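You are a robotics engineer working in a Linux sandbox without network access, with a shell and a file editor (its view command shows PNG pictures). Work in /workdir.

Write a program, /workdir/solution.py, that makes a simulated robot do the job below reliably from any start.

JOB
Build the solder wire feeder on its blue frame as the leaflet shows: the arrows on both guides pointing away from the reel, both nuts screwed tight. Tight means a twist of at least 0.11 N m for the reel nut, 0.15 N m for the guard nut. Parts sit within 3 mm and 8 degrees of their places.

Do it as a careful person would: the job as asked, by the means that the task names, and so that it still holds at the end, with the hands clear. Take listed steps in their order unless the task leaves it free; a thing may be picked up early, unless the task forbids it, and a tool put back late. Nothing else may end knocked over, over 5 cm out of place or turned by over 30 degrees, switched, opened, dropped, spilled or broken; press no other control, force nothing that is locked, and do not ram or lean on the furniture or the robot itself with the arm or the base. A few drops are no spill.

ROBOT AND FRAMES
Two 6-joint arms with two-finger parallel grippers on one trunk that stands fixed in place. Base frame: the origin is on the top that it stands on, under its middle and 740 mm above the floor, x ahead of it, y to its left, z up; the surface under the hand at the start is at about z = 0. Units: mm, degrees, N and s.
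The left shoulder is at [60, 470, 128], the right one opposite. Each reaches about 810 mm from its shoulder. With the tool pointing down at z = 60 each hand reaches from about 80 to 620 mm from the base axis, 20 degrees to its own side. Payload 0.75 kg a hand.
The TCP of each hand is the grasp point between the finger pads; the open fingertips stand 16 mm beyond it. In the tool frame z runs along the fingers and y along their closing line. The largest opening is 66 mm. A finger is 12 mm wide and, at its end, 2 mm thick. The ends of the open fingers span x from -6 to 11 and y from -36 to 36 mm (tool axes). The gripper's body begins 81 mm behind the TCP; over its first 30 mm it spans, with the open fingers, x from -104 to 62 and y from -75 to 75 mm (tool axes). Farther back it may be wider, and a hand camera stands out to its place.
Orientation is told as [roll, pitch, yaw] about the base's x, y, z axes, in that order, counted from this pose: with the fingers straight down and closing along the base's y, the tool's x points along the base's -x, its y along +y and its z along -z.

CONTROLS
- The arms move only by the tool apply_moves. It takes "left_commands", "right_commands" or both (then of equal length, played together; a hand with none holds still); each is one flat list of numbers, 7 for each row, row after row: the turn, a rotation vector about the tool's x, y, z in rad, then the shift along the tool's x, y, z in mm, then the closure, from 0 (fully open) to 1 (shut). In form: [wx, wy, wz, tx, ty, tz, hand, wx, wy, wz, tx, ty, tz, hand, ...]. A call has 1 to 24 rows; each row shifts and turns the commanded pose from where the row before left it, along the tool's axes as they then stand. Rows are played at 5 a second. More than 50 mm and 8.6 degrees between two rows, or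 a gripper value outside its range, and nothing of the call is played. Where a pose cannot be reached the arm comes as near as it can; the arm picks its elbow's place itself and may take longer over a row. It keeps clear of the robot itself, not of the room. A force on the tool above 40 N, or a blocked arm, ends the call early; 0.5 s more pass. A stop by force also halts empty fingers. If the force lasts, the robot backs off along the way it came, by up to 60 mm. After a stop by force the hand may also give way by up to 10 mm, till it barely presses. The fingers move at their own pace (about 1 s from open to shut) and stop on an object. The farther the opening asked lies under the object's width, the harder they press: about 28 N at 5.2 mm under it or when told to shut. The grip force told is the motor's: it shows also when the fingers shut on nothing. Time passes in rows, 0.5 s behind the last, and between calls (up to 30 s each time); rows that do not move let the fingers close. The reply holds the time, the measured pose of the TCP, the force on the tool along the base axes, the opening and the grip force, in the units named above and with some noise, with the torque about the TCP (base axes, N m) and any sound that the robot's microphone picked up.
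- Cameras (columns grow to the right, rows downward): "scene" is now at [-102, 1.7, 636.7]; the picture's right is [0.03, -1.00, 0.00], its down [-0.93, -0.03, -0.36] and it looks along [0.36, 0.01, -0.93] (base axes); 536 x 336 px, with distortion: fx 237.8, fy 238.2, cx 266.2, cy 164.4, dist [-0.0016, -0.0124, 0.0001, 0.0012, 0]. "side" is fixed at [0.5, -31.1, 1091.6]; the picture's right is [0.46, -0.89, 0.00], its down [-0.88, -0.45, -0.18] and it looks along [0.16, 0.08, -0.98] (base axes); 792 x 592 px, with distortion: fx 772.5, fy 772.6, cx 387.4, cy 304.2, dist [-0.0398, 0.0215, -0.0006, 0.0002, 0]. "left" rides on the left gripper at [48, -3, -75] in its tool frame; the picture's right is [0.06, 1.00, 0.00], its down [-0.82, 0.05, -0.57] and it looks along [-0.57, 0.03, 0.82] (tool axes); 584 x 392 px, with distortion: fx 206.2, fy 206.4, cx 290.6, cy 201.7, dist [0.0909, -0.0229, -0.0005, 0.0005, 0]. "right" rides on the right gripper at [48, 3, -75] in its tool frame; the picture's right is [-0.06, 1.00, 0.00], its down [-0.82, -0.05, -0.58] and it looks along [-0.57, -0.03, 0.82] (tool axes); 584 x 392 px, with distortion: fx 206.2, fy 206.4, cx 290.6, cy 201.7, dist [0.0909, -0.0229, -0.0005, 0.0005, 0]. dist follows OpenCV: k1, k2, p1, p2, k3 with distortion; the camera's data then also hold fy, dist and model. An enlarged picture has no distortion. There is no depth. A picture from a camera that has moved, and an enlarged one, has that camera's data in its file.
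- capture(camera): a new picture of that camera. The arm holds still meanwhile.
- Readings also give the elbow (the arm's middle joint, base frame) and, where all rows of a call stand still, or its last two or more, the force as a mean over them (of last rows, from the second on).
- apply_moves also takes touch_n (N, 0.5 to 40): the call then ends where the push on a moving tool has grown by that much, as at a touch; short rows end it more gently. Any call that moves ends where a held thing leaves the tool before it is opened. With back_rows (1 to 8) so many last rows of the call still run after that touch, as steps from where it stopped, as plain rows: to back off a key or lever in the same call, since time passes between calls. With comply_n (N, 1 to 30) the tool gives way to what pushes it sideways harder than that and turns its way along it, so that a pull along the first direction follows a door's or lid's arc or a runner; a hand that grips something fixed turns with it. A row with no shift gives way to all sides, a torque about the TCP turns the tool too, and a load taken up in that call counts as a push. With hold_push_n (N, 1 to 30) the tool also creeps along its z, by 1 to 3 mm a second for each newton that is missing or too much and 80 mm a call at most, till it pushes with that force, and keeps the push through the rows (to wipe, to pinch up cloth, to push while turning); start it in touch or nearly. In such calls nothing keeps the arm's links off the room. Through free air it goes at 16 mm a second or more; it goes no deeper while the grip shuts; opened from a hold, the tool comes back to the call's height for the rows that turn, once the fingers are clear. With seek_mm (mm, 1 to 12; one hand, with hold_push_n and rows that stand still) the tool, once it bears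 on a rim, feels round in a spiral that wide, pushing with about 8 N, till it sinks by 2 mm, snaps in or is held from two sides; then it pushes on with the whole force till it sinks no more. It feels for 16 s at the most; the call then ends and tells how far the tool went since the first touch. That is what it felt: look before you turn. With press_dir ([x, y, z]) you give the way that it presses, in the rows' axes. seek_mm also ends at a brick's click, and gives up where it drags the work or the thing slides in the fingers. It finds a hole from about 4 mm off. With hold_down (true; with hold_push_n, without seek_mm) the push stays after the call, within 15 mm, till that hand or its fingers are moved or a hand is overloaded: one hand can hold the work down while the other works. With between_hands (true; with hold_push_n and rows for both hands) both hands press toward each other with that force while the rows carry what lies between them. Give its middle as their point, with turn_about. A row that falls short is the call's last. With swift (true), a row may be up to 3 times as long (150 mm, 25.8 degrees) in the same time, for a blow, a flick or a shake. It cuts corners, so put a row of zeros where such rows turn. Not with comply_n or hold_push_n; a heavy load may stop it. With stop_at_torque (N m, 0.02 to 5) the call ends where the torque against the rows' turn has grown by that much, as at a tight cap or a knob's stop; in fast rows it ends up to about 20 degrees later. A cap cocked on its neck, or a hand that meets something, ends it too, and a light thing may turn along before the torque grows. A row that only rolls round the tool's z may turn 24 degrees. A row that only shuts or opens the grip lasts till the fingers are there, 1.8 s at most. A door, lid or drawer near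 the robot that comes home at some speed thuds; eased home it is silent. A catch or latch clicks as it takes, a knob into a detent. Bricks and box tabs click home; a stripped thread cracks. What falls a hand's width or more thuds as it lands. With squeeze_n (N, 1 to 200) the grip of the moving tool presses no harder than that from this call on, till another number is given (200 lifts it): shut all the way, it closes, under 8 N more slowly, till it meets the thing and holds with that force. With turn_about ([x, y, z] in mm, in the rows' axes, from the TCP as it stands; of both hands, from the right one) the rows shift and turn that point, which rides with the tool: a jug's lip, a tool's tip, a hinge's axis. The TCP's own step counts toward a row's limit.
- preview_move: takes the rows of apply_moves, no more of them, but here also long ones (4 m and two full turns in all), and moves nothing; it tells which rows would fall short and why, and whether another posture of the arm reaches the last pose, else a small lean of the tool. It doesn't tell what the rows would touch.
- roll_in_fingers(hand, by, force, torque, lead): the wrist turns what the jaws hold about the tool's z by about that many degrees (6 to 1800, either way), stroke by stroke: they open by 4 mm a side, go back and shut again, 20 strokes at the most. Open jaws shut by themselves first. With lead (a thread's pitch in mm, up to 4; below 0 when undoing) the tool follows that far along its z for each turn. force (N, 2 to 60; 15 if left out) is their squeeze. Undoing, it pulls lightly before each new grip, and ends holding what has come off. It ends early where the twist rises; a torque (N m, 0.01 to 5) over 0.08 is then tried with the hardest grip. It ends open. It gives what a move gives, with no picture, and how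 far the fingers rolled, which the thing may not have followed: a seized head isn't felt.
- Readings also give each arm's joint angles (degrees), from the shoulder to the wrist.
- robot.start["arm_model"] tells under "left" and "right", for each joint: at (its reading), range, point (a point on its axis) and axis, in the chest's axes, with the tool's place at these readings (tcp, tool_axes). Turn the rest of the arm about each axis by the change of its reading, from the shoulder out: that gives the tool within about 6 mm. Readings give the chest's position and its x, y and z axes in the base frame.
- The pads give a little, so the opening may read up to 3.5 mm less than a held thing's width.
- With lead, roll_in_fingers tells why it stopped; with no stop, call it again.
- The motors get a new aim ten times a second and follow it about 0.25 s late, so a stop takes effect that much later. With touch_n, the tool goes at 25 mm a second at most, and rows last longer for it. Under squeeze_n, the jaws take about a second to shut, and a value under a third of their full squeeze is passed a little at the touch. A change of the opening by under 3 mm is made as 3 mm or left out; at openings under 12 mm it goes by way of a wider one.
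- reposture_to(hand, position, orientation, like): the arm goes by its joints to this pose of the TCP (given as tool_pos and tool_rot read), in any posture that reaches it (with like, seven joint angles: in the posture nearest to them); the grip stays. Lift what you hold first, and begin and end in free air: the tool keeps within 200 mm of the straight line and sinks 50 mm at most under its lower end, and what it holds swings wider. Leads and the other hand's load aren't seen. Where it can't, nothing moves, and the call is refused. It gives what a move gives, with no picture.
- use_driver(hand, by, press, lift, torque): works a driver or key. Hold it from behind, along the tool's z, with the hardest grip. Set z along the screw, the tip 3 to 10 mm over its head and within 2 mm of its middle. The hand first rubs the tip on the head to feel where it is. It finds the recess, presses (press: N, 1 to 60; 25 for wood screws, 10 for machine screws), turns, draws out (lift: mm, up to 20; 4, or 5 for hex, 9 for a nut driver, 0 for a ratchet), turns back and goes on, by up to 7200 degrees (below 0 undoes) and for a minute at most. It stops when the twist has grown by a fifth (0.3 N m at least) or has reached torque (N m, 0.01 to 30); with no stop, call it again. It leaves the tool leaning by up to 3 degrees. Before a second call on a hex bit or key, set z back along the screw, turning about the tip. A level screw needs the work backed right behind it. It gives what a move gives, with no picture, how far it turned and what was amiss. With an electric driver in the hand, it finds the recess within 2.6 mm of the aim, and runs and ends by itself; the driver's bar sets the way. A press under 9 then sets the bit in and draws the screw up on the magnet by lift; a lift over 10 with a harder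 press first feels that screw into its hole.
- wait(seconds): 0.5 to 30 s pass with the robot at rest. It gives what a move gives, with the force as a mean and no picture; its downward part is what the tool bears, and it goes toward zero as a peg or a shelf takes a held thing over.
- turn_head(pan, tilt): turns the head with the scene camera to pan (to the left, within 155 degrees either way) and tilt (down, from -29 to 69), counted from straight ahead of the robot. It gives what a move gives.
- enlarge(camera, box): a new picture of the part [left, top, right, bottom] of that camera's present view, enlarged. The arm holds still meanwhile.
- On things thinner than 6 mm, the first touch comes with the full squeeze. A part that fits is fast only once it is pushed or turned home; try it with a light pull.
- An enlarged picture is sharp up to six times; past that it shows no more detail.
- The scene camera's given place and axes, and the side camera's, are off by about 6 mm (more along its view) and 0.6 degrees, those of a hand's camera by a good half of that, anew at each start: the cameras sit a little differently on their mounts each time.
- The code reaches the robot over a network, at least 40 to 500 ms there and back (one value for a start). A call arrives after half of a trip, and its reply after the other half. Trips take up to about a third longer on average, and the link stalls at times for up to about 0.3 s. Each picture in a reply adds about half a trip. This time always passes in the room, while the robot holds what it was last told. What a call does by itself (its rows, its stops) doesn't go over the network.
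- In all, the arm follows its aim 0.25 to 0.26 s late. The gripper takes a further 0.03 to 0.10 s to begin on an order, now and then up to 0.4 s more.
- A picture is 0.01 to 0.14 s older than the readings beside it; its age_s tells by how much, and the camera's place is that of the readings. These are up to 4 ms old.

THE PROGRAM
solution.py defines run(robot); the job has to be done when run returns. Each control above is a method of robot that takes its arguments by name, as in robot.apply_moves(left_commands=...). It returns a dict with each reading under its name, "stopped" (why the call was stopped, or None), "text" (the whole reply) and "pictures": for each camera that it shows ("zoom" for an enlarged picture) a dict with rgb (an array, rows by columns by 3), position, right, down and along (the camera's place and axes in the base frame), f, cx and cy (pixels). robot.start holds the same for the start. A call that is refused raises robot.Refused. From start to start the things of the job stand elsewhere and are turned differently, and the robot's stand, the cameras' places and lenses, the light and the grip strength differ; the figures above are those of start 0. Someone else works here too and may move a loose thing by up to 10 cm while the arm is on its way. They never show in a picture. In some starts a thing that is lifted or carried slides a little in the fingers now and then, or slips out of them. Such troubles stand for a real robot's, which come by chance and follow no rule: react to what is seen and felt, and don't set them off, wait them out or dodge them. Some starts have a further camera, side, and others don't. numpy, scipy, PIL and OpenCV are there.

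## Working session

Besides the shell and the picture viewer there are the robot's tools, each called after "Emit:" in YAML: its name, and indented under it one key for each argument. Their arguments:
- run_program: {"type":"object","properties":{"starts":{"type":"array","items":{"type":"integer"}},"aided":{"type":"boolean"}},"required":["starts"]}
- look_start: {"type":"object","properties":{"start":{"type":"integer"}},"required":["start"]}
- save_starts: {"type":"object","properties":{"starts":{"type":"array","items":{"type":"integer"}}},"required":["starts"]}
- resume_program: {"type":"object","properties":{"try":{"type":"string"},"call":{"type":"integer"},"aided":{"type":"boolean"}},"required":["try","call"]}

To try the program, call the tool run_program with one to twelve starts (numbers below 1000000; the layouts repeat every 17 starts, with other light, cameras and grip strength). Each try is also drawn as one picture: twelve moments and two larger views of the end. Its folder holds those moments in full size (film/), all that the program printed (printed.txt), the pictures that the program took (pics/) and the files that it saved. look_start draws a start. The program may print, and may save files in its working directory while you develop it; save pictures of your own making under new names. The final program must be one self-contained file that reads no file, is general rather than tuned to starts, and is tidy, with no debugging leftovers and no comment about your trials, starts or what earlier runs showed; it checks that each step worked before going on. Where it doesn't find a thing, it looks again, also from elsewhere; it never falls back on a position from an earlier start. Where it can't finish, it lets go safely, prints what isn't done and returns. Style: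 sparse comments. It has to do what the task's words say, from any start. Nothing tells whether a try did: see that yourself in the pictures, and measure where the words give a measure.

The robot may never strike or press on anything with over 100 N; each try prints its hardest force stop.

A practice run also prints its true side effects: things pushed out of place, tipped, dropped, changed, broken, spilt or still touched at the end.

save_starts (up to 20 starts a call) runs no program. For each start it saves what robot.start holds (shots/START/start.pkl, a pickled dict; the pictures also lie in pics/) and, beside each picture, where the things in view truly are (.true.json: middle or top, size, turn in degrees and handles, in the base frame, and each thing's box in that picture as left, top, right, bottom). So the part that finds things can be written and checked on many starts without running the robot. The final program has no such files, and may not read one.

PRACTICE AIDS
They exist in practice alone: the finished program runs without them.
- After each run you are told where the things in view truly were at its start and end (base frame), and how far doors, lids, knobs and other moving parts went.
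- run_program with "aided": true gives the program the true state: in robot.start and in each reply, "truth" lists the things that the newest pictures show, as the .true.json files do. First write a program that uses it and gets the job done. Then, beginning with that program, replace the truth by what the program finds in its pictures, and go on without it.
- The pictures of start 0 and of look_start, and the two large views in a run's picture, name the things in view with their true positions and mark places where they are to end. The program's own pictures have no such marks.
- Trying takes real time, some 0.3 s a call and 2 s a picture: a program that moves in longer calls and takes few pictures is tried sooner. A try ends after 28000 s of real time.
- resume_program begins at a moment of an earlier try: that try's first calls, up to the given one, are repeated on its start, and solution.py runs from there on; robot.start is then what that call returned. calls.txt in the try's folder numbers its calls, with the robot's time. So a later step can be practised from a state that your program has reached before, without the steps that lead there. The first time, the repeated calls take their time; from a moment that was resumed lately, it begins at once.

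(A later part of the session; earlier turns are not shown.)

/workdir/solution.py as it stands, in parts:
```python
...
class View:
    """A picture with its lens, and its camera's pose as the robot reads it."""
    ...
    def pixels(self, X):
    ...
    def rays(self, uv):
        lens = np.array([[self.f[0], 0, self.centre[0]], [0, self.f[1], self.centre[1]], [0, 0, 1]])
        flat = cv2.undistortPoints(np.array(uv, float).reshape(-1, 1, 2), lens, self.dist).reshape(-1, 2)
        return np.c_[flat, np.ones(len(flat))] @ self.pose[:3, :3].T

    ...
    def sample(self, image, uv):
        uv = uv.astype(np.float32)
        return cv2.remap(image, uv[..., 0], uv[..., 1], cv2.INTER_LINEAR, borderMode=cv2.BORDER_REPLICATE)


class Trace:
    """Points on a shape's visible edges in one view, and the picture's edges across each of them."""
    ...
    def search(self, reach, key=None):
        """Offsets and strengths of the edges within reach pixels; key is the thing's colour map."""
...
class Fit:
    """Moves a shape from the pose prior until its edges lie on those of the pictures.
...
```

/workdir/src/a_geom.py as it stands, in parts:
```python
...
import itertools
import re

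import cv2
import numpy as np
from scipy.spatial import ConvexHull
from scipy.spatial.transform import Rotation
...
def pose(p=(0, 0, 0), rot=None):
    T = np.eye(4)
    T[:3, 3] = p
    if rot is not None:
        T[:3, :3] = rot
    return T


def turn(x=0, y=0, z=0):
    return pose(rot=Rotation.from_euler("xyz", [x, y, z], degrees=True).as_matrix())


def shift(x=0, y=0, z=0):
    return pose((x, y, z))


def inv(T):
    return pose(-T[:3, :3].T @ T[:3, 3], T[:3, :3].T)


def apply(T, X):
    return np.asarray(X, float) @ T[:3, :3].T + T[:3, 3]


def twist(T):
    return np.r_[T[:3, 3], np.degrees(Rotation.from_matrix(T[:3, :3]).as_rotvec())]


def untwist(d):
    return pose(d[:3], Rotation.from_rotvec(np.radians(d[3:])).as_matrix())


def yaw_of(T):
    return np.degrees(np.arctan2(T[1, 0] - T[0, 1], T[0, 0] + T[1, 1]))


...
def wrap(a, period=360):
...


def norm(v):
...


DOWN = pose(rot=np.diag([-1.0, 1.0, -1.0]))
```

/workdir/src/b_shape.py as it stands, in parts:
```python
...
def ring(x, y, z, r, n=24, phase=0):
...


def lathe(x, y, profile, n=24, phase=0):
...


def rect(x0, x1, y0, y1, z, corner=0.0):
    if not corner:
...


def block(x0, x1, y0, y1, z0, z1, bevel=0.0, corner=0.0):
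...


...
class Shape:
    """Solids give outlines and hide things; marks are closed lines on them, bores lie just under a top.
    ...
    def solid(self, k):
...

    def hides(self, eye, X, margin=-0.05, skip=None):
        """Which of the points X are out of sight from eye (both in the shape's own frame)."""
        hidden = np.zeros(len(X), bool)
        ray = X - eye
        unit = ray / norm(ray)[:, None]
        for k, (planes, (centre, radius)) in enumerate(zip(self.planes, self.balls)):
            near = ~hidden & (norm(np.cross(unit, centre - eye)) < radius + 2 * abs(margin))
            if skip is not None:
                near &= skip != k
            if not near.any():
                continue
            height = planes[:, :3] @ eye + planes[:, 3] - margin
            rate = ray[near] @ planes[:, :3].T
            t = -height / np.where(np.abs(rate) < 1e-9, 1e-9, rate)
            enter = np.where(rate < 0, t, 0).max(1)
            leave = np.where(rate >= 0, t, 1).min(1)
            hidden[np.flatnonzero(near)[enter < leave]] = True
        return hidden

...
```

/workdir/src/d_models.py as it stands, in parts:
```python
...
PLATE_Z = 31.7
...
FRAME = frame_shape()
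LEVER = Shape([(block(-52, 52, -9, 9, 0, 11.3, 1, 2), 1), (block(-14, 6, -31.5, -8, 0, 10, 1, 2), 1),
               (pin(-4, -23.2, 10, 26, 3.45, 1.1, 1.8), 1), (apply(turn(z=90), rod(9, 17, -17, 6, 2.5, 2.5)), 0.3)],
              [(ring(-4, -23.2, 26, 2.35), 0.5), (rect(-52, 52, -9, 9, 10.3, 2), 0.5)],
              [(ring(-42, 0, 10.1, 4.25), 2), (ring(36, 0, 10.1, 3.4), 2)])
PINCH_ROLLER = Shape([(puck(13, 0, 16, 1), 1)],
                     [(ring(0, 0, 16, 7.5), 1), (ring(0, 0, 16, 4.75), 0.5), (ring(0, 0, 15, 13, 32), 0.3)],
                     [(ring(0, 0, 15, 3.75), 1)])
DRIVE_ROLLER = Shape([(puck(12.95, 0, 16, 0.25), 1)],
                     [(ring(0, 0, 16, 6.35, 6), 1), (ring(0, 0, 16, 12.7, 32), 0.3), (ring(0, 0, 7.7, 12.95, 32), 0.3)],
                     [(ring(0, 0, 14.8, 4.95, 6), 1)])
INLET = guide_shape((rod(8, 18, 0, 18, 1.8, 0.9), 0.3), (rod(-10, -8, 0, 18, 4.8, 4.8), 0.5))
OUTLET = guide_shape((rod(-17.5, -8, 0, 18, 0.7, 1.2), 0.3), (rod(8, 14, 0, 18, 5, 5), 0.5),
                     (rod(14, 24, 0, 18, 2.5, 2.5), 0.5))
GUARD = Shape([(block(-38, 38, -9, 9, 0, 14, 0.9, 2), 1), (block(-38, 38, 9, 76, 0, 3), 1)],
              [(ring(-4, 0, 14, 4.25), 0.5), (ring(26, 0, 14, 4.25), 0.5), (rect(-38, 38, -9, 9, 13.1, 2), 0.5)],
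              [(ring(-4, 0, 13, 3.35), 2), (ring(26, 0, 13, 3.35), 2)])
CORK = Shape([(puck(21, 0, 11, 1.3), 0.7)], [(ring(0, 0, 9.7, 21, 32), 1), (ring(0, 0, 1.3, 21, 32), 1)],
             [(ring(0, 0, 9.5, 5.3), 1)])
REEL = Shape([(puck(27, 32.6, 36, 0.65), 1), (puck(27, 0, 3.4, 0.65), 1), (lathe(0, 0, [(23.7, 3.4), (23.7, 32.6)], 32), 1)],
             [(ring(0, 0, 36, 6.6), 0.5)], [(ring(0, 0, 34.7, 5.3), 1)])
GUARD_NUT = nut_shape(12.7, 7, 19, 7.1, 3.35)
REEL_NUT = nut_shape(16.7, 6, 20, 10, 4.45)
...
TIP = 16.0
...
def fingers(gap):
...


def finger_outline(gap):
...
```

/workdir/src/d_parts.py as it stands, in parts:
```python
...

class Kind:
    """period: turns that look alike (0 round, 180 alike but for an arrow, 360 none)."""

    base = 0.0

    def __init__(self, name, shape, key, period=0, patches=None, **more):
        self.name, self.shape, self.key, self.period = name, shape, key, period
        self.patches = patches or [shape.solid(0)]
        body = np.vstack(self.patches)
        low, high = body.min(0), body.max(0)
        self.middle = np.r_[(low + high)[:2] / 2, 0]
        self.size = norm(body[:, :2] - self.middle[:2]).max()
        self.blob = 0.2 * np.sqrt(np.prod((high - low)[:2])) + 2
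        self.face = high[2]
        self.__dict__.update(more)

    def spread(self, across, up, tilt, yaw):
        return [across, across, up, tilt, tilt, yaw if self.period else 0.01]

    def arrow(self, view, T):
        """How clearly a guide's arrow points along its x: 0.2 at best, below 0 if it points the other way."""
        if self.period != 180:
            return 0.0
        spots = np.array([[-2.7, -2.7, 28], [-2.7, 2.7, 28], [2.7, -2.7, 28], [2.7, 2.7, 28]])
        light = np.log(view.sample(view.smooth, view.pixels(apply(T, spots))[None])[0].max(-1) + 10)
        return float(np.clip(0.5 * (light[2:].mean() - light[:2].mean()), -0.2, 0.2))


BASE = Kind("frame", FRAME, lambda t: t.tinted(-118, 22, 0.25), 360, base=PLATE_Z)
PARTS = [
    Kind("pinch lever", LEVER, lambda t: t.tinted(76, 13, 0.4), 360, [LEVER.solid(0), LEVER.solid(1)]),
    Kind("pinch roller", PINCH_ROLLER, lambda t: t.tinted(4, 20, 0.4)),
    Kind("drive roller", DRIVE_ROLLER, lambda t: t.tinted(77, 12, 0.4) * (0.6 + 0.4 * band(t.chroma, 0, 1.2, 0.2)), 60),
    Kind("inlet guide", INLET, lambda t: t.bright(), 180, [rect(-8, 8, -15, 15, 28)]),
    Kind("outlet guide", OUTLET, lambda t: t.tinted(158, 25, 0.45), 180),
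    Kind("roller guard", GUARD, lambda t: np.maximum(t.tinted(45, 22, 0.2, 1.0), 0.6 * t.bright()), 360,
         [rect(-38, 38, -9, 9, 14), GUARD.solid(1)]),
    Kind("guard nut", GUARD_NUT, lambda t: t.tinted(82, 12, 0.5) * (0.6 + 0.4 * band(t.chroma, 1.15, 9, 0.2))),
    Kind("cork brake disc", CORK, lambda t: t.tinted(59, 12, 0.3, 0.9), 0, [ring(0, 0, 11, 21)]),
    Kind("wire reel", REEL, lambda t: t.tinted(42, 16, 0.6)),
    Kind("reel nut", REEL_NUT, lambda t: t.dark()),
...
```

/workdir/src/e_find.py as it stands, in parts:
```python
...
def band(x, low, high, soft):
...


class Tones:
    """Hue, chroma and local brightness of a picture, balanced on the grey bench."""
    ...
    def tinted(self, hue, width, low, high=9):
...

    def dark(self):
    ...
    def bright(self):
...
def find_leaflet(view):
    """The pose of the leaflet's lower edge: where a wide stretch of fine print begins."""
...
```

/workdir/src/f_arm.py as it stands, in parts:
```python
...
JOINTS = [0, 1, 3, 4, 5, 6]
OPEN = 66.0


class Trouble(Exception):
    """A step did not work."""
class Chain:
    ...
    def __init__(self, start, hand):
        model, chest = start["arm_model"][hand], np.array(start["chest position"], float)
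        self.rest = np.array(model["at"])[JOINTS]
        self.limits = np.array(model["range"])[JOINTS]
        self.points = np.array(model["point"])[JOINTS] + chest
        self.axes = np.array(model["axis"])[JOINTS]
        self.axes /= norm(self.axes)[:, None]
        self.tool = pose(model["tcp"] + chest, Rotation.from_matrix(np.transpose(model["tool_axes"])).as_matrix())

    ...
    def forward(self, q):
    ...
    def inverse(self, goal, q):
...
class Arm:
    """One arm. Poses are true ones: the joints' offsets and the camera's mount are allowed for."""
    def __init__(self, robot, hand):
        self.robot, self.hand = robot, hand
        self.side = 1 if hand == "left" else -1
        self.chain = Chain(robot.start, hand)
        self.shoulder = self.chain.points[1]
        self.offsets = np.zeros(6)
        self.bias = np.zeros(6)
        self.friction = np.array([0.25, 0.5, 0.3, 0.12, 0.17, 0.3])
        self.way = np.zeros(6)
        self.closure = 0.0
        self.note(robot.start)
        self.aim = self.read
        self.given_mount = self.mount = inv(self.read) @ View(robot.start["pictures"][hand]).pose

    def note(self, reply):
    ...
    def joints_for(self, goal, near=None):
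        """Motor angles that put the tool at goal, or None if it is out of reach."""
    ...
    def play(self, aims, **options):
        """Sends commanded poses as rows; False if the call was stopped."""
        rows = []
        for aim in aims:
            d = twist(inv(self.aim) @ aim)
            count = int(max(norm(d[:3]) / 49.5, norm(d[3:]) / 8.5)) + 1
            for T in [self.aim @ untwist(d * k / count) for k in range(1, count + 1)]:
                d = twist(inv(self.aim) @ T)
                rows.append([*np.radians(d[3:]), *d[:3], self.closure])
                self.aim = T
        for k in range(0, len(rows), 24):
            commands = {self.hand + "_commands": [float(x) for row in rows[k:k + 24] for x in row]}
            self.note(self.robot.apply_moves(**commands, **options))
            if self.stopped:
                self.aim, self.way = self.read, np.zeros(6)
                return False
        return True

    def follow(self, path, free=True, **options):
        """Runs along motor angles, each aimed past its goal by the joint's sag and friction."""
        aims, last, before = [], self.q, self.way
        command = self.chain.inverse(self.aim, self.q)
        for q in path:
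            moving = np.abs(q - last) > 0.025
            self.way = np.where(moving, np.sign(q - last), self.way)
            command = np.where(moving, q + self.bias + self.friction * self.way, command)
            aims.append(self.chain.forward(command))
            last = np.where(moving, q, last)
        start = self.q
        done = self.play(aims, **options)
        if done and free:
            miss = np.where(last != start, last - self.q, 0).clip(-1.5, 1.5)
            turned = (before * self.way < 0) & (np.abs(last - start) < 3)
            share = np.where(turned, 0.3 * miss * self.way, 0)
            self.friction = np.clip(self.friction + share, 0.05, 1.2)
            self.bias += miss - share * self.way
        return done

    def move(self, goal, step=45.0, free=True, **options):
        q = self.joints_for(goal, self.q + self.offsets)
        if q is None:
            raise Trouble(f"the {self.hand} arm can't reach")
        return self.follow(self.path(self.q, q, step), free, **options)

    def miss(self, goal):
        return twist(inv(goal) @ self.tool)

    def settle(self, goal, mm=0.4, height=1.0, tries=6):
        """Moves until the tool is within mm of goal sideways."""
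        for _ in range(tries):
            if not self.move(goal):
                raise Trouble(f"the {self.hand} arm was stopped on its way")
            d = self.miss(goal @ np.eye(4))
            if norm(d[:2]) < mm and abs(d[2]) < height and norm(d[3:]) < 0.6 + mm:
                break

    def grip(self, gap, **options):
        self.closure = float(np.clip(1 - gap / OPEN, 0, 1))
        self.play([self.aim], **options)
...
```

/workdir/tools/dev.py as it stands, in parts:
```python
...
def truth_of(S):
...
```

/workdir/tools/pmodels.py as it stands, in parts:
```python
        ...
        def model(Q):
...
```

```bash
cd /workdir; python3 - <<'EOF'
p='src/d_parts.py'; s=open(p).read()
a=s.index("class Kind:"); 
s=s[:a]+'''class Kind:
    """A thing to find. period: the turn after which it looks alike (0 round, 180 but for its arrow)."""

    def __init__(self, name, shape, key, period=0, patches=None, base=0.0):
        self.name, self.shape, self.key, self.period, self.base = name, shape, key, period, base
        self.patches = patches or [shape.solid(0)]
        body = np.vstack(self.patches)
        low, high = body.min(0), body.max(0)
        self.middle = np.r_[(low + high)[:2] / 2, 0]
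        self.size = norm(body[:, :2] - self.middle[:2]).max()
        self.blob = 0.2 * np.sqrt(np.prod((high - low)[:2])) + 2
        self.face = high[2]
        self.height = shape.points[:, 2].max()
        self.turns = [turn(z=a) for a in {0: range(0, 360, 15), 60: range(0, 360, 60)}.get(period, [0])]

    def spread(self, across, up, tilt, yaw):
        return [across, across, up, tilt, tilt, yaw if self.period else 0.01]

    def alike(self, T, near):
        """The pose that looks the same as T and is turned most nearly like near."""
        off = yaw_of(inv(T) @ near)
        return T @ turn(z={0: off, 60: off - wrap(off, 60)}.get(self.period, 0))

    def arrow(self, view, T):
        """How clearly a guide's arrow points along its x: 0.2 at best, below 0 if it points the other way."""
        if self.period != 180:
            return 0.0
        spots = np.array([[-2.7, -2.7, 28], [-2.7, 2.7, 28], [2.7, -2.7, 28], [2.7, 2.7, 28]])
        light = np.log(view.sample(view.smooth, view.pixels(apply(T, spots))[None])[0].max(-1) + 10)
        return float(np.clip(0.5 * (light[2:].mean() - light[:2].mean()), -0.2, 0.2))

    def fitted(self, seat, entry, width, tips, along=(2.0,), yaw=0, pitch=0.0, torque=0.0):
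        """Its seat on the frame, how far above that it meets its pin, and how the fingers take it."""
        self.seat, self.entry, self.width, self.pitch, self.torque = shift(*seat), entry, width, pitch, torque
        self.grasps = [shift(x, 0, tips + TIP) @ turn(z=yaw + 180 * k) @ DOWN for k, x in enumerate(along)]
        return self


BASE = Kind("frame", FRAME, lambda t: t.tinted(-118, 22, 0.25), 360, base=PLATE_Z)
PARTS = [
    Kind("pinch lever", LEVER, lambda t: t.tinted(76, 13, 0.4), 360, [LEVER.solid(0), LEVER.solid(1)])
    .fitted((38, 38, 0), 19, 18, 2.5, (-23, -29)),
    Kind("pinch roller", PINCH_ROLLER, lambda t: t.tinted(4, 20, 0.4))
    .fitted((34, 14.8, 10), 16, 26, 4),
    Kind("drive roller", DRIVE_ROLLER, lambda t: t.tinted(77, 12, 0.4) * (0.6 + 0.4 * band(t.chroma, 0, 1.2, 0.2)), 60)
    .fitted((34, -11.4, 10), 15.5, 26, 4, (0,), 30),
    Kind("inlet guide", INLET, lambda t: t.bright(), 180, [rect(-8, 8, -15, 15, 28)])
    .fitted((-8, 2, 0), 11, 30, 13, (2, -2)),
    Kind("outlet guide", OUTLET, lambda t: t.tinted(158, 25, 0.45), 180)
    .fitted((76, 1.5, 0), 11, 30, 13, (2, -2)),
    Kind("roller guard", GUARD, lambda t: np.maximum(t.tinted(45, 22, 0.2, 1.0), 0.6 * t.bright()), 360,
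         [rect(-38, 38, -9, 9, 14), GUARD.solid(1)])
    .fitted((38, -45, 30), 26, 18, 5.5, (8, 2)),
    Kind("guard nut", GUARD_NUT, lambda t: t.tinted(82, 12, 0.5) * (0.6 + 0.4 * band(t.chroma, 1.15, 9, 0.2)))
    .fitted((34, -45, 44), 12, 25.4, 8, (0,), pitch=1.0, torque=0.15),
    Kind("cork brake disc", CORK, lambda t: t.tinted(59, 12, 0.3, 0.9), 0, [ring(0, 0, 11, 21)])
    .fitted((-66, 22, 0), 59.3, 42, 2.5),
    Kind("wire reel", REEL, lambda t: t.tinted(42, 16, 0.6))
    .fitted((-66, 22, 11), 48.3, 54, 22),
    Kind("reel nut", REEL_NUT, lambda t: t.dark())
    .fitted((-66, 22, 47), 12.3, 33.4, 7.5, (0,), pitch=1.25, torque=0.11),
]
'''
open(p,'w').write(s)

p='src/b_shape.py'; s=open(p).read()
s=s.replace("    def hides(self",'''    @functools.cached_property
    def skin(self):
        """Points along the edges between each solid's corners, some 6 mm apart."""
        points = []
        for k in range(len(self.solids)):
            corners = self.solid(k)
            pairs = corners[ConvexHull(corners).simplices[:, [0, 1, 1, 2, 2, 0]].reshape(-1, 2)]
            points += [np.linspace(a, b, int(norm(a - b) / 6) + 2) for a, b in pairs]
        points = np.vstack(points)
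        return points[np.unique(np.round(points / 4), axis=0, return_index=True)[1]]

    def distance(self, X):
        """How near the nearest of the points X comes, at least."""
        return min((X @ planes[:, :3].T + planes[:, 3]).max(1).min() for planes in self.planes) if len(X) else np.inf

    def hides(self''')
open(p,'w').write(s)

p='src/d_models.py'; s=open(p).read()
s+='''

WRIST = Shape([(block(-36, 36, -78, 78, -115, -75), 0), (block(-106, 0, -28, 28, -150, -81), 0),
               (block(0, 70, -18, 18, -105, -62), 0), (block(-50, 50, -50, 50, -250, -110), 0)])
MAST = Shape([(lathe(0, 0, [(52, 0), (52, 40), (35, 90)], 12), 0), (np.vstack([ring(0, 0, 60, 28, 8), ring(-100, 0, 620, 28, 8)]), 0)])
LEAFLET = Shape([(np.vstack([rect(0, 10, -215, 215, 0), rect(140, 200, -215, 215, 270)]), 0)])
'''
open(p,'w').write(s)

p='src/f_arm.py'; s=open(p).read()
s=s.replace('''        model, chest = start["arm_model"][hand], np.array(start["chest position"], float)
''','''        model = start["arm_model"][hand]
        chest = pose(start["chest position"], Rotation.from_matrix(np.transpose(start["chest axes"])).as_matrix())
''').replace('np.array(model["point"])[JOINTS] + chest','apply(chest, model["point"])[JOINTS]').replace('np.array(model["axis"])[JOINTS]\n','np.array(model["axis"])[JOINTS] @ chest[:3, :3].T\n').replace('self.tool = pose(model["tcp"] + chest, ','self.tool = chest @ pose(model["tcp"], ')
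s=s.replace('''        self.bias = np.zeros(6)
        self.friction = np.array([0.25, 0.5, 0.3, 0.12, 0.17, 0.3])
''','''        self.bias = np.array([0, -0.6, -0.6, 0, 0, 0])
''').replace("OPEN = 66.0\n","OPEN = 66.0\nFRICTION = np.array([0.22, 0.55, 0.45, 0.08, 0.05, 0.2])\n")
s=s.replace("        self.closure = 0.0\n","        self.closure = 0.0\n        self.frame = self.load = self.held = None\n")
a=s.index("    def follow("); 
s=s[:a]+'''    def follow(self, path, free=True, **options):
        """Runs along motor angles, each aimed past its goal by the joint's sag and friction."""
        aims, start, last = [], self.q, self.q
        command = self.chain.inverse(self.aim, self.q)
        for q in path:
            moving = np.abs(q - last) > 0.04
            command = np.where(moving, q + self.bias + FRICTION * np.sign(q - last), command)
            aims.append(self.chain.forward(command))
            last = np.where(moving, q, last)
        done = self.play(aims, **options)
        if done and free:
            self.bias += 0.7 * np.where(last != start, last - self.q, 0).clip(-1.5, 1.5)
        return done

    def move(self, goal, step=45.0, free=True, **options):
        q = self.joints_for(goal, self.q + self.offsets)
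        if q is None:
            raise Trouble(f"the {self.hand} arm can't reach")
        return self.follow(self.path(self.q, q, step), free, **options)

    def miss(self, goal):
        return twist(inv(goal) @ self.tool)

    def settle(self, goal, across=1.0, up=2.0, tries=5):
        """Moves through free air until the tool is that near to goal."""
        for _ in range(tries):
            if not self.move(goal):
                raise Trouble(f"the {self.hand} arm was stopped: {self.stopped}")
            miss = self.miss(goal)
            if norm(miss[:2]) < across and abs(miss[2]) < up:
                break
        LOG(f"settle {_ + 1} {miss.round(1)}")  # dev
        if norm(miss[:3]) > 8:
            raise Trouble(f"the {self.hand} arm does not get to its place")

    def allows(self, path):
        """Whether the robot would go along these motor angles without falling short."""
        aims = [self.aim] + [self.chain.forward(q) for q in path[::-1][::len(path) // 23 + 1][::-1]]
        steps = [twist(inv(a) @ b) for a, b in zip(aims, aims[1:])]
        rows = [float(x) for d in steps for x in (*np.radians(d[3:]), *d[:3], self.closure)]
        reply = self.robot.preview_move(**{self.hand + "_commands": rows})
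        if f"{self.hand} hand would fall short" in reply: LOG("preview", reply["text"][:400])  # dev
        return f"{self.hand} hand would fall short" not in reply

    def grip(self, gap, **options):
        self.closure = float(np.clip(1 - gap / OPEN, 0, 1))
        self.play([self.aim], **options)

    def sighted(self, picture):
        view = View(picture)
        view.joints = self.chain.inverse(view.pose @ inv(self.given_mount), self.q)
        view.tool = self.chain.forward(view.joints + self.offsets)
        view.pose = view.tool @ self.mount
        view.fingers = (fingers(round(self.gap)), view.tool, 1.5)
        return view

    def look(self):
        return self.sighted(self.robot.capture(camera=self.hand)["pictures"][self.hand])

    def zoom(self, points, margin=8.0):
        """An enlarged picture of some points in the room."""
        self.lens.pose = self.tool @ self.mount
        uv = self.lens.pixels(points)
        room = margin * self.lens.f[0] / norm(np.mean(points, axis=0) - self.lens.pose[:3, 3])
        half = self.lens.size / 2 * np.clip(((np.ptp(uv, axis=0) + 2 * room) / self.lens.size).max(), 0.2, 0.98)
        middle = np.clip((uv.min(0) + uv.max(0)) / 2, half, self.lens.size - 1 - half)
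        box = [int(x) for x in (*(middle - half), *(middle + half))]
        return self.sighted(self.robot.enlarge(camera=self.hand, box=box)["pictures"]["zoom"])
'''
s=s.replace('''        self.given_mount = self.mount = inv(self.read) @ View(robot.start["pictures"][hand]).pose
''','''        self.lens = View(robot.start["pictures"][hand])
        self.given_mount = self.mount = inv(self.read) @ self.lens.pose
''').replace("        self.way = np.zeros(6)\n","").replace("self.aim, self.way = self.read, np.zeros(6)","LOG('STOP', self.stopped)  # dev\n                self.aim = self.read")
open(p,'w').write(s)
p='src/a_geom.py'; s=open(p).read()
s=s.replace("import re\n","").replace("from scipy.spatial import","from scipy.optimize import least_squares\nfrom scipy.spatial import")
open(p,'w').write(s)
EOF
cat > src/g_job.py <<'EOF'


# ---------------------------------------------------------------- the job

TRAVEL_Z = 150.0


def raised(T, z=TRAVEL_Z):
    return shift(z=max(z - T[2, 3], 0)) @ T


def upright(T, z):
    return shift(*T[:2, 3], z) @ turn(z=yaw_of(T))


def best_of(fits):
    return max(fits, key=lambda fit: fit.score)


def hidden_by(view, others):
    """Which pixels of a hand's picture the given shapes cover."""
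    width, height = view.size
    uv = np.stack(np.meshgrid(np.arange(1.5, width, 4), np.arange(1.5, height, 4)), -1)
    eye = view.pose[:3, 3]
    X = eye + 600 * view.rays(uv)
    hidden = np.any([shape.hides(apply(inv(T), eye), apply(inv(T), X), margin) for shape, T, margin in others], axis=0)
    return cv2.resize(hidden.reshape(uv.shape[:2]).astype(np.uint8), (int(width), int(height)), interpolation=cv2.INTER_NEAREST)


class Job:
    def __init__(self, robot):
        self.robot = robot
        self.arms = [Arm(robot, "left"), Arm(robot, "right")]
        self.where = {}
        self.leaflet = None
        self.seated = []

    # ---- the room

    def panorama(self):
        """The head camera's view, put together from nine enlarged pictures."""
        whole = self.robot.capture(camera="scene")["pictures"]["scene"]
        height, width = whole["rgb"].shape[:2]
        wide = {key: whole[key] for key in ("position", "right", "down", "along")}
        wide.update({key: 3 * whole[key] for key in ("f", "cx", "cy")}, rgb=np.zeros((3 * height, 3 * width, 3), np.uint8))
        for j, i in itertools.product(range(3), repeat=2):
            box = [i * width // 3, j * height // 3, (i + 1) * width // 3, (j + 1) * height // 3]
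            tile = self.robot.enlarge(camera="scene", box=box)["pictures"]["zoom"]
            k = wide["f"] / tile["f"]
            warp = np.array([[k, 0, wide["cx"] - k * tile["cx"]], [0, k, wide["cy"] - k * tile["cy"]]])
            cv2.warpAffine(np.asarray(tile["rgb"], np.uint8), warp, (3 * width, 3 * height), wide["rgb"],
                           cv2.INTER_LINEAR, cv2.BORDER_TRANSPARENT)
        return View(wide)

    def on_bench(self, p):
        reach = min(norm(p - arm.shoulder[:2]) for arm in self.arms)
        if self.leaflet is not None:
            x, y, _ = apply(inv(self.leaflet), [*p, 0])
            if x > 10 and abs(y) < 215 + 0.3 * x:
                return False
        return 100 < reach < 640 and p[0] > -120 and abs(p[1]) < 680 and norm(p) > 55

    def survey(self):
        """Finds the frame and the loose parts with the head camera, the arms out of the way."""
        for arm in self.arms:
            self.park(arm)
        self.robot.turn_head(pan=0, tilt=69)
        view = self.panorama()
        merit, leaflet = find_leaflet(view)
        if merit > 0.08:
            self.leaflet = leaflet
        tones = Tones(view)
        wanted = [BASE] + [kind for kind in PARTS if kind not in self.seated]
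        finds = [(quality, kind, T) for kind in wanted
                 for quality, T in search(kind, tones, np.array([250.0, 0]), 720, allowed=self.on_bench)]
        self.where = {}
        for quality, kind, T in sorted(finds, key=lambda f: -f[0]):
            taken = any(norm(P[:2, 3] - T[:2, 3]) < 20 for other, P in self.where.items() if BASE not in (kind, other))
            if quality > (0.6 if kind is BASE else 0.72) and kind not in self.where and not taken:
                self.where[kind] = upright(T, kind.base)
                LOG(f"survey {kind.name} {quality:.2f} {T[:3, 3].round()} {yaw_of(T):.0f}")  # dev
        LOG(f"leaflet {merit:.2f}", twist(leaflet).round())  # dev

    def obstacles(self, without=None, seated=True):
        """Points on what stands in the room: those of the job's things, and those of the tall ones."""
        things = [(kind.shape, T) for kind, T in self.where.items() if kind is not without and kind not in self.seated]
        things += [(kind.shape, self.where[BASE] @ kind.seat) for kind in self.seated if kind is not without and BASE in self.where]
        tall = [(MAST, np.eye(4))] + [(LEAFLET, self.leaflet)] * (self.leaflet is not None)
        return [np.vstack([apply(T, shape.skin) for shape, T in group] + [np.zeros((0, 3))]) for group in (things, tall)]

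    @staticmethod
    def clearance(tool, gap, obstacles):
        """The room round the gripper in mm; the tall things are less surely known and count as nearer."""
        room = np.inf
        for points, doubt in zip(obstacles, (0, 12)):
            X = apply(inv(tool), points[norm(points[:, :2] - tool[:2, 3]) < 160])
            room = min(room, fingers(round(gap)).distance(X) - doubt, WRIST.distance(X) - doubt - 3)
        return room

    def route(self, arm, q):
        """A clear way at travelling height to the motor angles q."""
        obstacles = self.obstacles(arm.load)
        start = arm.joints_for(raised(arm.tool), arm.q + arm.offsets)
        start = arm.q if start is None else start
        rise = arm.path(arm.q, start) if arm.tool[2, 3] < TRAVEL_Z - 8 else []
        ways = [[q]]
        for radius, z, roll in itertools.product((330, 260), (TRAVEL_Z + 20, 260), (start[5], q[5])):
            swing = np.radians(-arm.side * (start[0] + q[0]) / 2)
            via = arm.joints_for(shift(*arm.shoulder[:2] + radius * np.array([np.cos(swing), np.sin(swing)]), z) @ DOWN)
            ways += [[np.r_[via[:5], roll], q]] if via is not None else []
        best = (-np.inf, None)
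        for way in ways:
            path = [p for a, b in zip([start] + way, way) for p in arm.path(a, b)]
            rooms = [self.clearance(arm.chain.forward(p + arm.offsets), arm.gap, obstacles) for p in [start] + path]
            best = max(best, (min(rooms), path), key=lambda b: b[0])
            if min(rooms) >= min(15, rooms[0], rooms[-1]):
                break
        return rise + best[1]

    def travel(self, arm, goal):
        q = arm.joints_for(goal)
        if q is None:
            raise Trouble(f"the {arm.hand} arm can't reach")
        if not arm.follow(self.route(arm, q)):
            raise Trouble(f"the {arm.hand} arm was stopped: {arm.stopped}")

    def park(self, arm):
        home = shift(arm.shoulder[0] + 170, arm.shoulder[1], 310) @ DOWN
        if norm(arm.miss(home)[:3]) > 40:
            self.travel(arm, home)

    def bring(self, arm):
        for other in self.arms:
            if other is not arm:
                self.park(other)

    def cost(self, arm, tool, gap, obstacles):
        """How awkward a pose of the gripper is; infinite if it can't be had."""
        q = arm.joints_for(tool)
        reach = norm(tool[:2, 3] - arm.shoulder[:2])
        if q is None or abs(q[5]) > 162 or reach > 575 or arm.joints_for(raised(tool), q + arm.offsets) is None:
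            return np.inf
        room = min(self.clearance(T, gap, obstacles) for T in (tool, shift(z=40) @ tool, raised(tool)))
        return 60 / (max(room, 0) + 1.5) + 10 * max(-room, 0) + (q[5] / 110) ** 2 + max(reach - 500, 0) / 25

    # ---- what the hands see

    def on_frame(self, frame, without=None):
        return [(kind.shape, frame @ kind.seat, 0.8) for kind in self.seated if kind is not without]

    def see_frame(self, arm, views, doubt=1.0):
        """Fits the frame in a hand's pictures; looks for it all over the first if it is not where it was."""
        view = views[0]
        load = [(arm.load.shape, view.tool @ arm.held, 0.8)] if arm.load else []

        def fit(T, doubt):
            spread = np.array([3, 3, 1, 0.3, 0.3, 2]) * doubt
            reach = (6, 3, 1.2, 0.5) if doubt > 1 else (2.5, 1.2, 0.5)
            return Fit(FRAME, views, T, spread, others=[view.fingers, *load, *self.on_frame(T)], reach=reach)

        best = fit(arm.frame, doubt)
        if best.score < 0.42:
            tones = Tones(view, hidden_by(view, [view.fingers, *load]))
            finds = search(BASE, tones, arm.frame[:2, 3], 140, [view.fingers, *load])
            best = best_of([best] + [fit(T, max(doubt, 2)) for _, T in finds[:4] if abs(yaw_of(inv(arm.frame) @ T)) < 60])
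        LOG(f"frame {best.score:.2f} n{best.count} moved {twist(inv(arm.frame) @ best.pose).round(1)} sd {best.spread.round(2)}")  # dev
        SHOW("frame", views, [(FRAME, best.pose, [view.fingers, *load, *self.on_frame(best.pose)])])  # dev
        if best.score < 0.33:
            raise Trouble("the frame is not in sight")
        arm.frame = best.pose
        return best

    def see_load(self, arm, view):
        """Fits the held part, which may have slid or swung between the fingers."""
        kind, prior = arm.load, view.tool @ arm.held
        spread = [1.5, 0.6, 1.5, 0.8, 1.5, 1.5 if kind.period else 0.01]
        fit = Fit(kind.shape, [view], prior, spread, view.tool, [view.fingers], (2, 1, 0.4))
        LOG(f"held {fit.score:.2f} n{fit.count} moved {twist(inv(view.tool) @ fit.pose @ inv(arm.held)).round(1)} sd {fit.spread.round(2)} gap {arm.gap}")  # dev
        SHOW("held", [view], [(kind.shape, fit.pose, [view.fingers])])  # dev
        arm.held = inv(view.tool) @ fit.pose
        return fit

    def inspect(self, arm):
        """Looks at the held part and at the frame under it."""
        wide = arm.look()
        close = arm.zoom(apply(arm.tool @ arm.held, arm.load.shape.points), 14)
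        self.see_load(arm, close)
        self.see_frame(arm, [wide, close])

    def see_fingers(self, arm):
        """Where the camera sits on the gripper, from the outline of the open fingers."""
        outline = finger_outline(arm.gap)
        view = arm.zoom(apply(arm.tool, outline.points), 12)
        fit = best_of(Fit(outline, [view], view.tool, [5, 5, 5, 0.4, 0.4, 0.4], reach=(4, 2, 0.8, 0.4), start=view.tool @ shift(*step))
                      for step in itertools.product((-5, 0, 5), (-4, 4), (-4, 4)))
        LOG(f"fingers {fit.score:.2f} {twist(inv(view.tool) @ fit.pose).round(2)} sd {fit.spread.round(2)}")  # dev
        SHOW("fingers", [view], [(outline, fit.pose, [])])  # dev
        if fit.score > 0.6:
            arm.mount = inv(fit.pose) @ view.pose
        return fit.score > 0.6

    def vantage(self, arm, point, distance, roll, aside=(0, 0)):
        """A clear pose of the hand from which its camera sees the point, the wrist rolled as near to roll as may be."""
        obstacles = self.obstacles(arm.load)
        options = []
        for yaw in range(0, 360, 20):
            tool = shift(*point) @ shift(*aside) @ turn(z=yaw) @ DOWN @ shift(-0.2 * distance, 0, -distance)
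            out = tool[:2, 3] - arm.shoulder[:2]
            over = max(norm(out) - 550, 0)
            tool[:2, 3] -= out / norm(out) * over
            q = arm.joints_for(tool)
            if q is not None:
                options.append((abs(q[5] - roll) + 2 * over + 10 * max(20 - self.clearance(tool, arm.gap, obstacles), 0), yaw, tool))
        if not options:
            raise Trouble(f"the {arm.hand} arm can't reach")
        return min(options)[2]

    def calibrate(self, arm):
        """Finds the joints' offsets and the camera's mount from several views of the frame."""
        self.bring(arm)
        sure = self.see_fingers(arm)
        mount, first = arm.mount, self.where[BASE]
        doubts = np.r_[[2.0] * 6, [0.25 if sure else 4] * 3, [0.25] * 3, 10, 10, 0.3, 2]
        arm.frame, seen, x = first, [], np.zeros(16)

        def frame(x):
            return first @ untwist([*x[12:15], 0, 0, x[15]])

        def misfit(x):
            poses = [inv(frame(x)) @ arm.chain.forward(q + x[:6]) @ untwist(x[6:12]) @ mount @ T for q, T in seen]
            return np.concatenate([twist(T) / [0.3, 0.3, 0.4, 0.15, 0.15, 0.15] for T in poses] + [x / doubts])

        for distance, roll, aside in ((190, 0, (0, 0)), (130, 0, (30, 45)), (130, -45, (-45, 30)), (130, -110, (-20, -45)),
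                                      (130, 0, (45, -35)), (125, 90, (0, 0))):
            self.travel(arm, self.vantage(arm, arm.frame[:3, 3], distance, roll, aside))
            arm.play([arm.aim])
            view = arm.look()
            try:
                fit = self.see_frame(arm, [view], 8 if len(seen) < 1 else 3)
            except Trouble:
                continue
            seen.append((view.joints, inv(view.pose) @ fit.pose))
            x = least_squares(misfit, x, loss="soft_l1").x
            arm.offsets, arm.mount, arm.frame = x[:6], untwist(x[6:12]) @ mount, frame(x)
        LOG("calibrated", arm.hand, len(seen), x.round(2), "rms", misfit(x)[:-16].reshape(-1, 6).std(0).round(1))  # dev
        if len(seen) < 3:
            arm.frame = None
            raise Trouble(f"the {arm.hand} hand does not see the frame")

    # ---- planning

    def plan(self, kind, goals):
        """The best arm, grasp, and turns of the part where it lies and where it goes."""
        obstacles = self.obstacles(kind)
        options = []
        for arm, grasp in itertools.product(self.arms, kind.grasps):
            picks = [(self.cost(arm, T @ grasp, self.opening(kind), obstacles), T) for T in (self.where[kind] @ t for t in kind.turns)]
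            if min(c for c, _ in picks) < np.inf:
                puts = [(self.cost(arm, T @ grasp, kind.width + 8, obstacles) + self.blindness(T @ grasp), T) for T in goals]
                for (a, pick), (b, put) in itertools.product(picks, puts):
                    options.append((a + b + abs(yaw_of(inv(pick) @ put)) / 200, arm, grasp, pick, put))
        return sorted((o for o in options if o[0] < np.inf), key=lambda o: o[0])

    def blindness(self, tool):
        """Grows as the camera stands off the frame's middle, where it sees less of it."""
        x, y, _ = apply(inv(self.where[BASE]) @ tool, [60, 0, 0])
        return np.hypot(0.6 * x, y) / 40

    @staticmethod
    def opening(kind):
        return min(kind.width + 16, OPEN)

    def choose(self, options):
        """The first plan whose two ends the robot itself allows."""
        refused = []
        for cost, arm, grasp, pick, put in options:
            ends = [pick @ grasp, put @ grasp]
            if any(arm is a and np.allclose(T, R) for T in ends for a, R in refused):
                continue
            self.bring(arm)
            for T in ends:
                above = arm.joints_for(raised(T))
                if not arm.allows(self.route(arm, above) + [arm.joints_for(T, above + arm.offsets)]):
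                    refused.append((arm, T))
                    break
            else:
                LOG(f"plan {arm.hand} cost {cost:.1f} q6 {[round(arm.joints_for(T)[5]) for T in ends]}")  # dev
                return arm, grasp, pick, put
            if len(refused) > 25:
                break
        return None

    # ---- handling

    def spot(self, arm, kind, expected):
        """Finds a loose part in the hand's picture."""
        view = arm.look()
        finds = search(kind, Tones(view, hidden_by(view, [view.fingers])), expected[:2, 3], 130, [view.fingers])
        LOG("spot", [(round(q, 2), (T[:3, 3] - expected[:3, 3]).round()) for q, T in finds[:1] + finds[13:15]])  # dev
        if not finds or finds[0][0] < 0.7:
            raise Trouble(f"the {kind.name} is not where it was")
        SHOW("spot", [view], [(kind.shape, finds[0][1], [view.fingers])])  # dev
        return kind.alike(upright(finds[0][1], finds[0][1][2, 3]), expected)

    def refine(self, arm, kind, part, doubt):
        view = arm.zoom(apply(part, kind.shape.points), 8 + 2 * doubt)
        starts = [part] + [part @ shift(*step) for step in ring(0, 0, 0, doubt, 6) if doubt > 2]
        fit = best_of(Fit(kind.shape, [view], part, kind.spread(doubt, 0.6 * doubt, 0.3, 2 * doubt), others=[view.fingers],
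                          reach=(2.5, 1.2, 0.5), start=T) for T in starts)
        LOG(f"refine {fit.score:.2f} n{fit.count} moved {twist(inv(part) @ fit.pose).round(1)} z {fit.pose[2, 3]:.1f} sd {fit.spread.round(2)} arrow {kind.arrow(view, fit.pose):.2f}")  # dev
        SHOW("refine", [view], [(kind.shape, fit.pose, [view.fingers])])  # dev
        if fit.score < 0.35 or kind.arrow(view, fit.pose) < 0:
            raise Trouble(f"the {kind.name} is not where it was")
        return fit.pose

    def pick(self, arm, kind, grasp, expected):
        arm.closure = 0.0
        self.travel(arm, raised(expected @ grasp))
        part = self.spot(arm, kind, expected)
        if norm(part[:2, 3] - expected[:2, 3]) > 35 or abs(yaw_of(inv(expected) @ part)) > 12:
            self.where[kind] = upright(part, 0)
            return False
        over = kind.height - grasp[2, 3] + TIP
        arm.settle(shift(z=over + 35) @ part @ grasp, 4, 6)
        part = self.refine(arm, kind, part, 4)
        arm.closure = 1 - self.opening(kind) / OPEN
        arm.settle(shift(z=over + 7) @ part @ grasp, 1.5, 3)
        part = self.refine(arm, kind, part, 1.5)
        arm.settle(shift(z=4) @ part @ grasp, 2, 2)
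        arm.settle(part @ grasp, 0.7 if kind.pitch else 1.2, 1.0, 8)
        before = inv(arm.tool) @ part
        arm.grip(0)
        LOG(f"gripped gap {arm.gap} of {kind.width}, {arm.force}")  # dev
        if abs(arm.gap - kind.width) > 5:
            raise Trouble(f"the fingers missed the {kind.name}")
        arm.load, arm.held = kind, shift(y=-before[1, 3] - (before[:3, :3] @ [grasp[0, 3], 0, 0])[1]) @ before
        arm.settle(shift(z=20) @ arm.tool, 5, 5)
        self.see_load(arm, arm.zoom(apply(arm.tool @ arm.held, kind.shape.points)))
        return True

    def lower(self, arm, goal, start, end):
        """Takes the held part down from one height to another in short steps; returns the height it got to."""
        for height in np.linspace(start, end, int((start - end) / 7) + 2)[1:]:
            for _ in range(3):
                done = arm.move(goal(height), free=False)
                miss = inv(goal(0) @ arm.held) @ arm.tool @ arm.held
                LOG(f"lower {height:.1f}: {twist(miss).round(1)} F {arm.force}")  # dev
                if not done or miss[2, 3] < max(height, -1) + 2:
                    break
            else:
                break
            if not done:
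                break
        return miss[2, 3]

    def seat(self, arm, kind, seat):
        """Brings the held part over its pins and down on them."""
        def goal(height):
            return arm.frame @ shift(z=height) @ seat @ inv(arm.held)

        self.travel(arm, raised(goal(kind.entry + 25)))
        arm.settle(goal(kind.entry + 22), 4, 5)
        self.inspect(arm)
        for attempt in range(5):
            arm.settle(goal(kind.entry + 7), 2, 2.5)
            self.inspect(arm)
            arm.settle(goal(kind.entry + 3), 0.8, 2, 6)
            if kind.pitch:
                self.lower(arm, goal, kind.entry + 3, kind.entry - 3.5)
                self.inspect(arm)
                LOG("nut on", twist(inv(arm.frame @ seat) @ arm.tool @ arm.held).round(1))  # dev
                return
            for _ in range(2):
                height = (inv(goal(0) @ arm.held) @ arm.tool @ arm.held)[2, 3]
                height = self.lower(arm, goal, height, -3)
                self.inspect(arm)
                miss = twist(inv(arm.frame @ seat) @ arm.tool @ arm.held)
                LOG("seat", miss.round(1))  # dev
                if miss[2] < 1.3 and norm(miss[:2]) < 2.5:
                    return
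                if height > 2:
                    break
            arm.move(goal(kind.entry + 5), free=False)
        raise Trouble(f"the {kind.name} does not go on")

    def release(self, arm):
        kind = arm.load
        arm.grip(kind.width + 8)
        arm.load = None
        arm.move(shift(z=kind.height + 12) @ arm.tool, 15, free=False)

    def screw(self, arm, kind):
        for _ in range(4):
            reply = self.robot.roll_in_fingers(hand=arm.hand, by=1800, torque=1.5 * kind.torque, lead=kind.pitch)
            arm.note(reply)
            arm.aim, arm.closure = arm.read, 1 - arm.gap / OPEN
            LOG("roll", reply["text"][:300].replace("\n", " | "), [(k, v) for k, v in reply.items() if not k.startswith(("left_", "right_", "text", "chest", "head"))])  # dev
            LOG("tool", twist(inv(arm.frame @ kind.seat) @ arm.tool @ DOWN).round(1), arm.q.round(), arm.gap)  # dev
            arm.load = None
            height = self.check(arm, kind)
            if height < 0.7:
                break
        arm.load = kind

    def check(self, arm, kind):
        """Measures how a part sits on the frame."""
        seat = arm.frame @ kind.seat
        wide = arm.look()
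        close = arm.zoom(apply(seat, kind.shape.points), 14)
        self.seated.append(kind)
        self.see_frame(arm, [wide, close])
        self.seated.remove(kind)
        seat = arm.frame @ kind.seat
        others = [close.fingers, *self.on_frame(arm.frame, kind)]
        fit = best_of(Fit(kind.shape, [close], seat @ shift(z=z), kind.spread(0.7, 3, 1.5, 3), others=others, reach=(2, 1, 0.5))
                      for z in np.arange(0, kind.entry + 2, 3))
        miss = twist(inv(seat) @ fit.pose)
        LOG(f"check {kind.name} {fit.score:.2f} n{fit.count} {miss.round(1)} sd {fit.spread.round(2)}")  # dev
        SHOW("check", [close], [(kind.shape, fit.pose, others)])  # dev
        return miss[2]

    def fit_part(self, kind):
        LOG("=====", kind.name)  # dev
        for _ in range(4):
            chosen = self.choose(self.plan(kind, [self.where[BASE] @ kind.seat @ t for t in kind.turns]))
            if chosen is None:
                raise Trouble(f"no arm reaches both the {kind.name} and its seat")
            arm, grasp, pick, put = chosen
            if self.pick(arm, kind, grasp, pick):
                break
        self.seat(arm, kind, inv(self.where[BASE]) @ put)
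        if kind.pitch:
            self.screw(arm, kind)
        self.release(arm)
        self.check(arm, kind)
        self.seated.append(kind)

    def build(self):
        for arm in self.arms:
            position = [float(x) for x in arm.read[:3, 3] + [-20, 30 * arm.side, 25]]
            arm.note(self.robot.reposture_to(hand=arm.hand, position=position, orientation=[0, 0, 0]))
            arm.aim = shift(*position) @ DOWN
        self.survey()
        for arm in self.arms[::-1]:
            self.calibrate(arm)
        for kind in PARTS:
            self.fit_part(kind)
        for arm in self.arms:
            self.park(arm)


def run(robot):
    robot = TAP(robot)  # dev
    try:
        Job(robot).build()
    except Trouble as trouble:
        print("Not done:", trouble)
EOF
cat > tools/devhooks.py <<'EOF'


_STATE = dict(n=0, t=0.0, pic=0, file=None)
def LOG(*a):
    if _STATE['file'] is None:
        _STATE['file'] = open('log.txt', 'w'); np.set_printoptions(suppress=True, linewidth=250)
    print(f"[{_STATE['n']:3d} {_STATE['t']:4.0f}]", *a, file=_STATE['file'], flush=True)
def SHOW(tag, views, items):
    import pickle
    _STATE['pic'] += 1
    out = []
    for view in views:
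        im = view.rgb.astype(np.uint8).copy()
        for shape, T, others in items:
            t = Trace(shape, T, view, others, spacing=5.0)
            for (u, v), s in zip(t.uv, t.solid):
                cv2.circle(im, (int(u * 16), int(v * 16)), 10, (0, 255, 0) if s >= 0 else (255, 0, 255), -1, cv2.LINE_AA, 4)
        out.append(im)
    cv2.imwrite(f"v{_STATE['n']:03d}_{tag}.jpg", np.hstack(out)[..., ::-1])
    with open('fits.pkl', 'ab') as f:
        pickle.dump(dict(n=_STATE['n'], tag=tag, poses=[v.pose for v in views], f=[v.f[0] for v in views], tool=getattr(views[0], 'tool', None), T=[i[1] for i in items], gap=_STATE.get('gap')), f)
class TAP:
    def __init__(s, robot): s._r = robot; s.start = robot.start; s.Refused = robot.Refused
    def __getattr__(s, name):
        def call(**k):
            _STATE['n'] += 1
            r = getattr(s._r, name)(**k); _STATE['t'] = r.get('time_s', _STATE['t'])
            if 'left_finger_gap' in r: _STATE['gap'] = (r['left_finger_gap'], r['right_finger_gap'])
            return r
        return call
EOF
cat > tools/build.py <<'EOF'
import sys,glob
s=''.join(open(f).read() for f in sorted(glob.glob('/workdir/src/*.py')))
if 'final' in sys.argv: s=''.join(l for l in s.splitlines(True) if not l.rstrip().endswith('# dev'))
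else: s+=open('/workdir/tools/devhooks.py').read()+''.join(open(f).read() for f in sys.argv[1:])
compile(s,'solution.py','exec'); open('/workdir/solution.py','w').write(s); print(len(s.splitlines()),'lines')
EOF
cat >> tools/dev.py <<'EOF'
def LOG(*a): print(*a)
def SHOW(*a): pass
EOF
cat > /tmp/t16.py <<'EOF'
exec(open('/workdir/tools/dev.py').read())
class R: pass
for S in range(17):
    r=R(); r.start=pickle.load(open(f'shots/{S}/start.pkl','rb')); J=Job(r); tr=truth_of(S)
    J.where={k:tr['feeder frame' if k is BASE else k.name] for k in [BASE]+PARTS}
    J.leaflet=upright(tr['leaflet']@turn(z=90)@shift(-96),0) if 'leaflet' in tr else None
    out=[];t0=time.time()
    for k in PARTS:
        o=J.plan(k,[J.where[BASE]@k.seat@t for t in k.turns])
        if o:
            c,a,g,p,u=o[0]; ob=J.obstacles(k); out.append(f'{a.hand[0]}{c:.0f}({J.clearance(p@g,J.opening(k),ob):.0f},{J.clearance(u@g,k.width+8,ob):.0f})')
        else: out.append('--')
        J.seated.append(k)
    print(S,' '.join(out),f'{time.time()-t0:.0f}s')
EOF
python3 tools/build.py; python3 /tmp/t16.py
```

```text
1260 lines
0 l15(58,4) r11(30,7) l13(28,6) l60(-1,7) r10(48,7) r15(9,7) r10(24,8) l11(20,10) l6(32,22) l10(41,8) 2s
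1 l16(45,4) -- l11(40,6) -- l137(-8,7) r13(26,7) r9(inf,8) l10(39,9) l5(inf,22) l9(inf,8) 2s
2 l15(68,4) l16(11,7) r13(55,6) r13(36,7) l9(42,7) r13(32,7) r10(51,8) l9(60,10) l7(26,22) l10(70,8) 2s
3 -- r11(41,7) r11(58,6) r10(52,7) r11(65,7) r9(inf,7) r9(32,8) -- -- -- 2s
4 l47(0,4) r12(36,7) r14(29,6) l23(3,7) r12(28,7) r10(inf,7) l11(30,8) l9(41,10) l7(26,22) l14(13,8) 2s
5 l14(59,4) -- -- l15(11,7) -- -- -- l11(41,9) l5(56,22) l8(inf,8) 2s
6 l14(58,4) -- -- l13(13,7) -- -- -- l8(49,10) l4(47,22) l12(17,8) 2s
7 l14(inf,4) r14(18,7) r13(46,6) l13(24,7) r12(47,7) r13(inf,7) r9(62,8) -- r39(0,22) -- 2s
8 l13(inf,4) -- -- -- -- -- -- l6(inf,10) l5(43,22) l9(37,8) 2s
9 l16(26,4) r11(32,7) r12(42,6) l83(-3,7) r10(28,7) r18(7,7) r8(inf,8) r21(28,3) l10(77,8) l9(inf,8) 2s
10 l14(76,4) r13(37,7) l13(26,6) -- l12(25,7) -- -- l7(44,10) l6(24,22) l9(24,8) 2s
11 l14(71,4) r11(48,7) r13(31,6) r14(40,7) r12(82,7) r11(inf,7) r11(28,8) l8(50,10) l6(51,22) l10(40,8) 2s
12 l105(-5,4) l17(8,7) -- -- r15(26,7) -- -- l9(46,10) l9(36,22) l8(inf,7) 2s
13 l18(14,4) -- -- -- -- r14(25,7) r9(inf,8) l9(46,10) l6(56,22) l11(24,8) 2s
14 l15(inf,4) r12(32,7) r12(28,6) l12(44,7) r12(76,7) r10(inf,7) r7(inf,8) l9(68,10) l7(57,22) l9(inf,8) 2s
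15 -- r11(42,7) l13(51,6) r10(50,7) r12(28,7) r10(inf,7) r8(45,8) -- -- -- 2s
16 l14(54,4) l10(37,7) l12(42,6) -- -- -- -- l10(13,10) l4(54,22) l10(21,8) 2s
```

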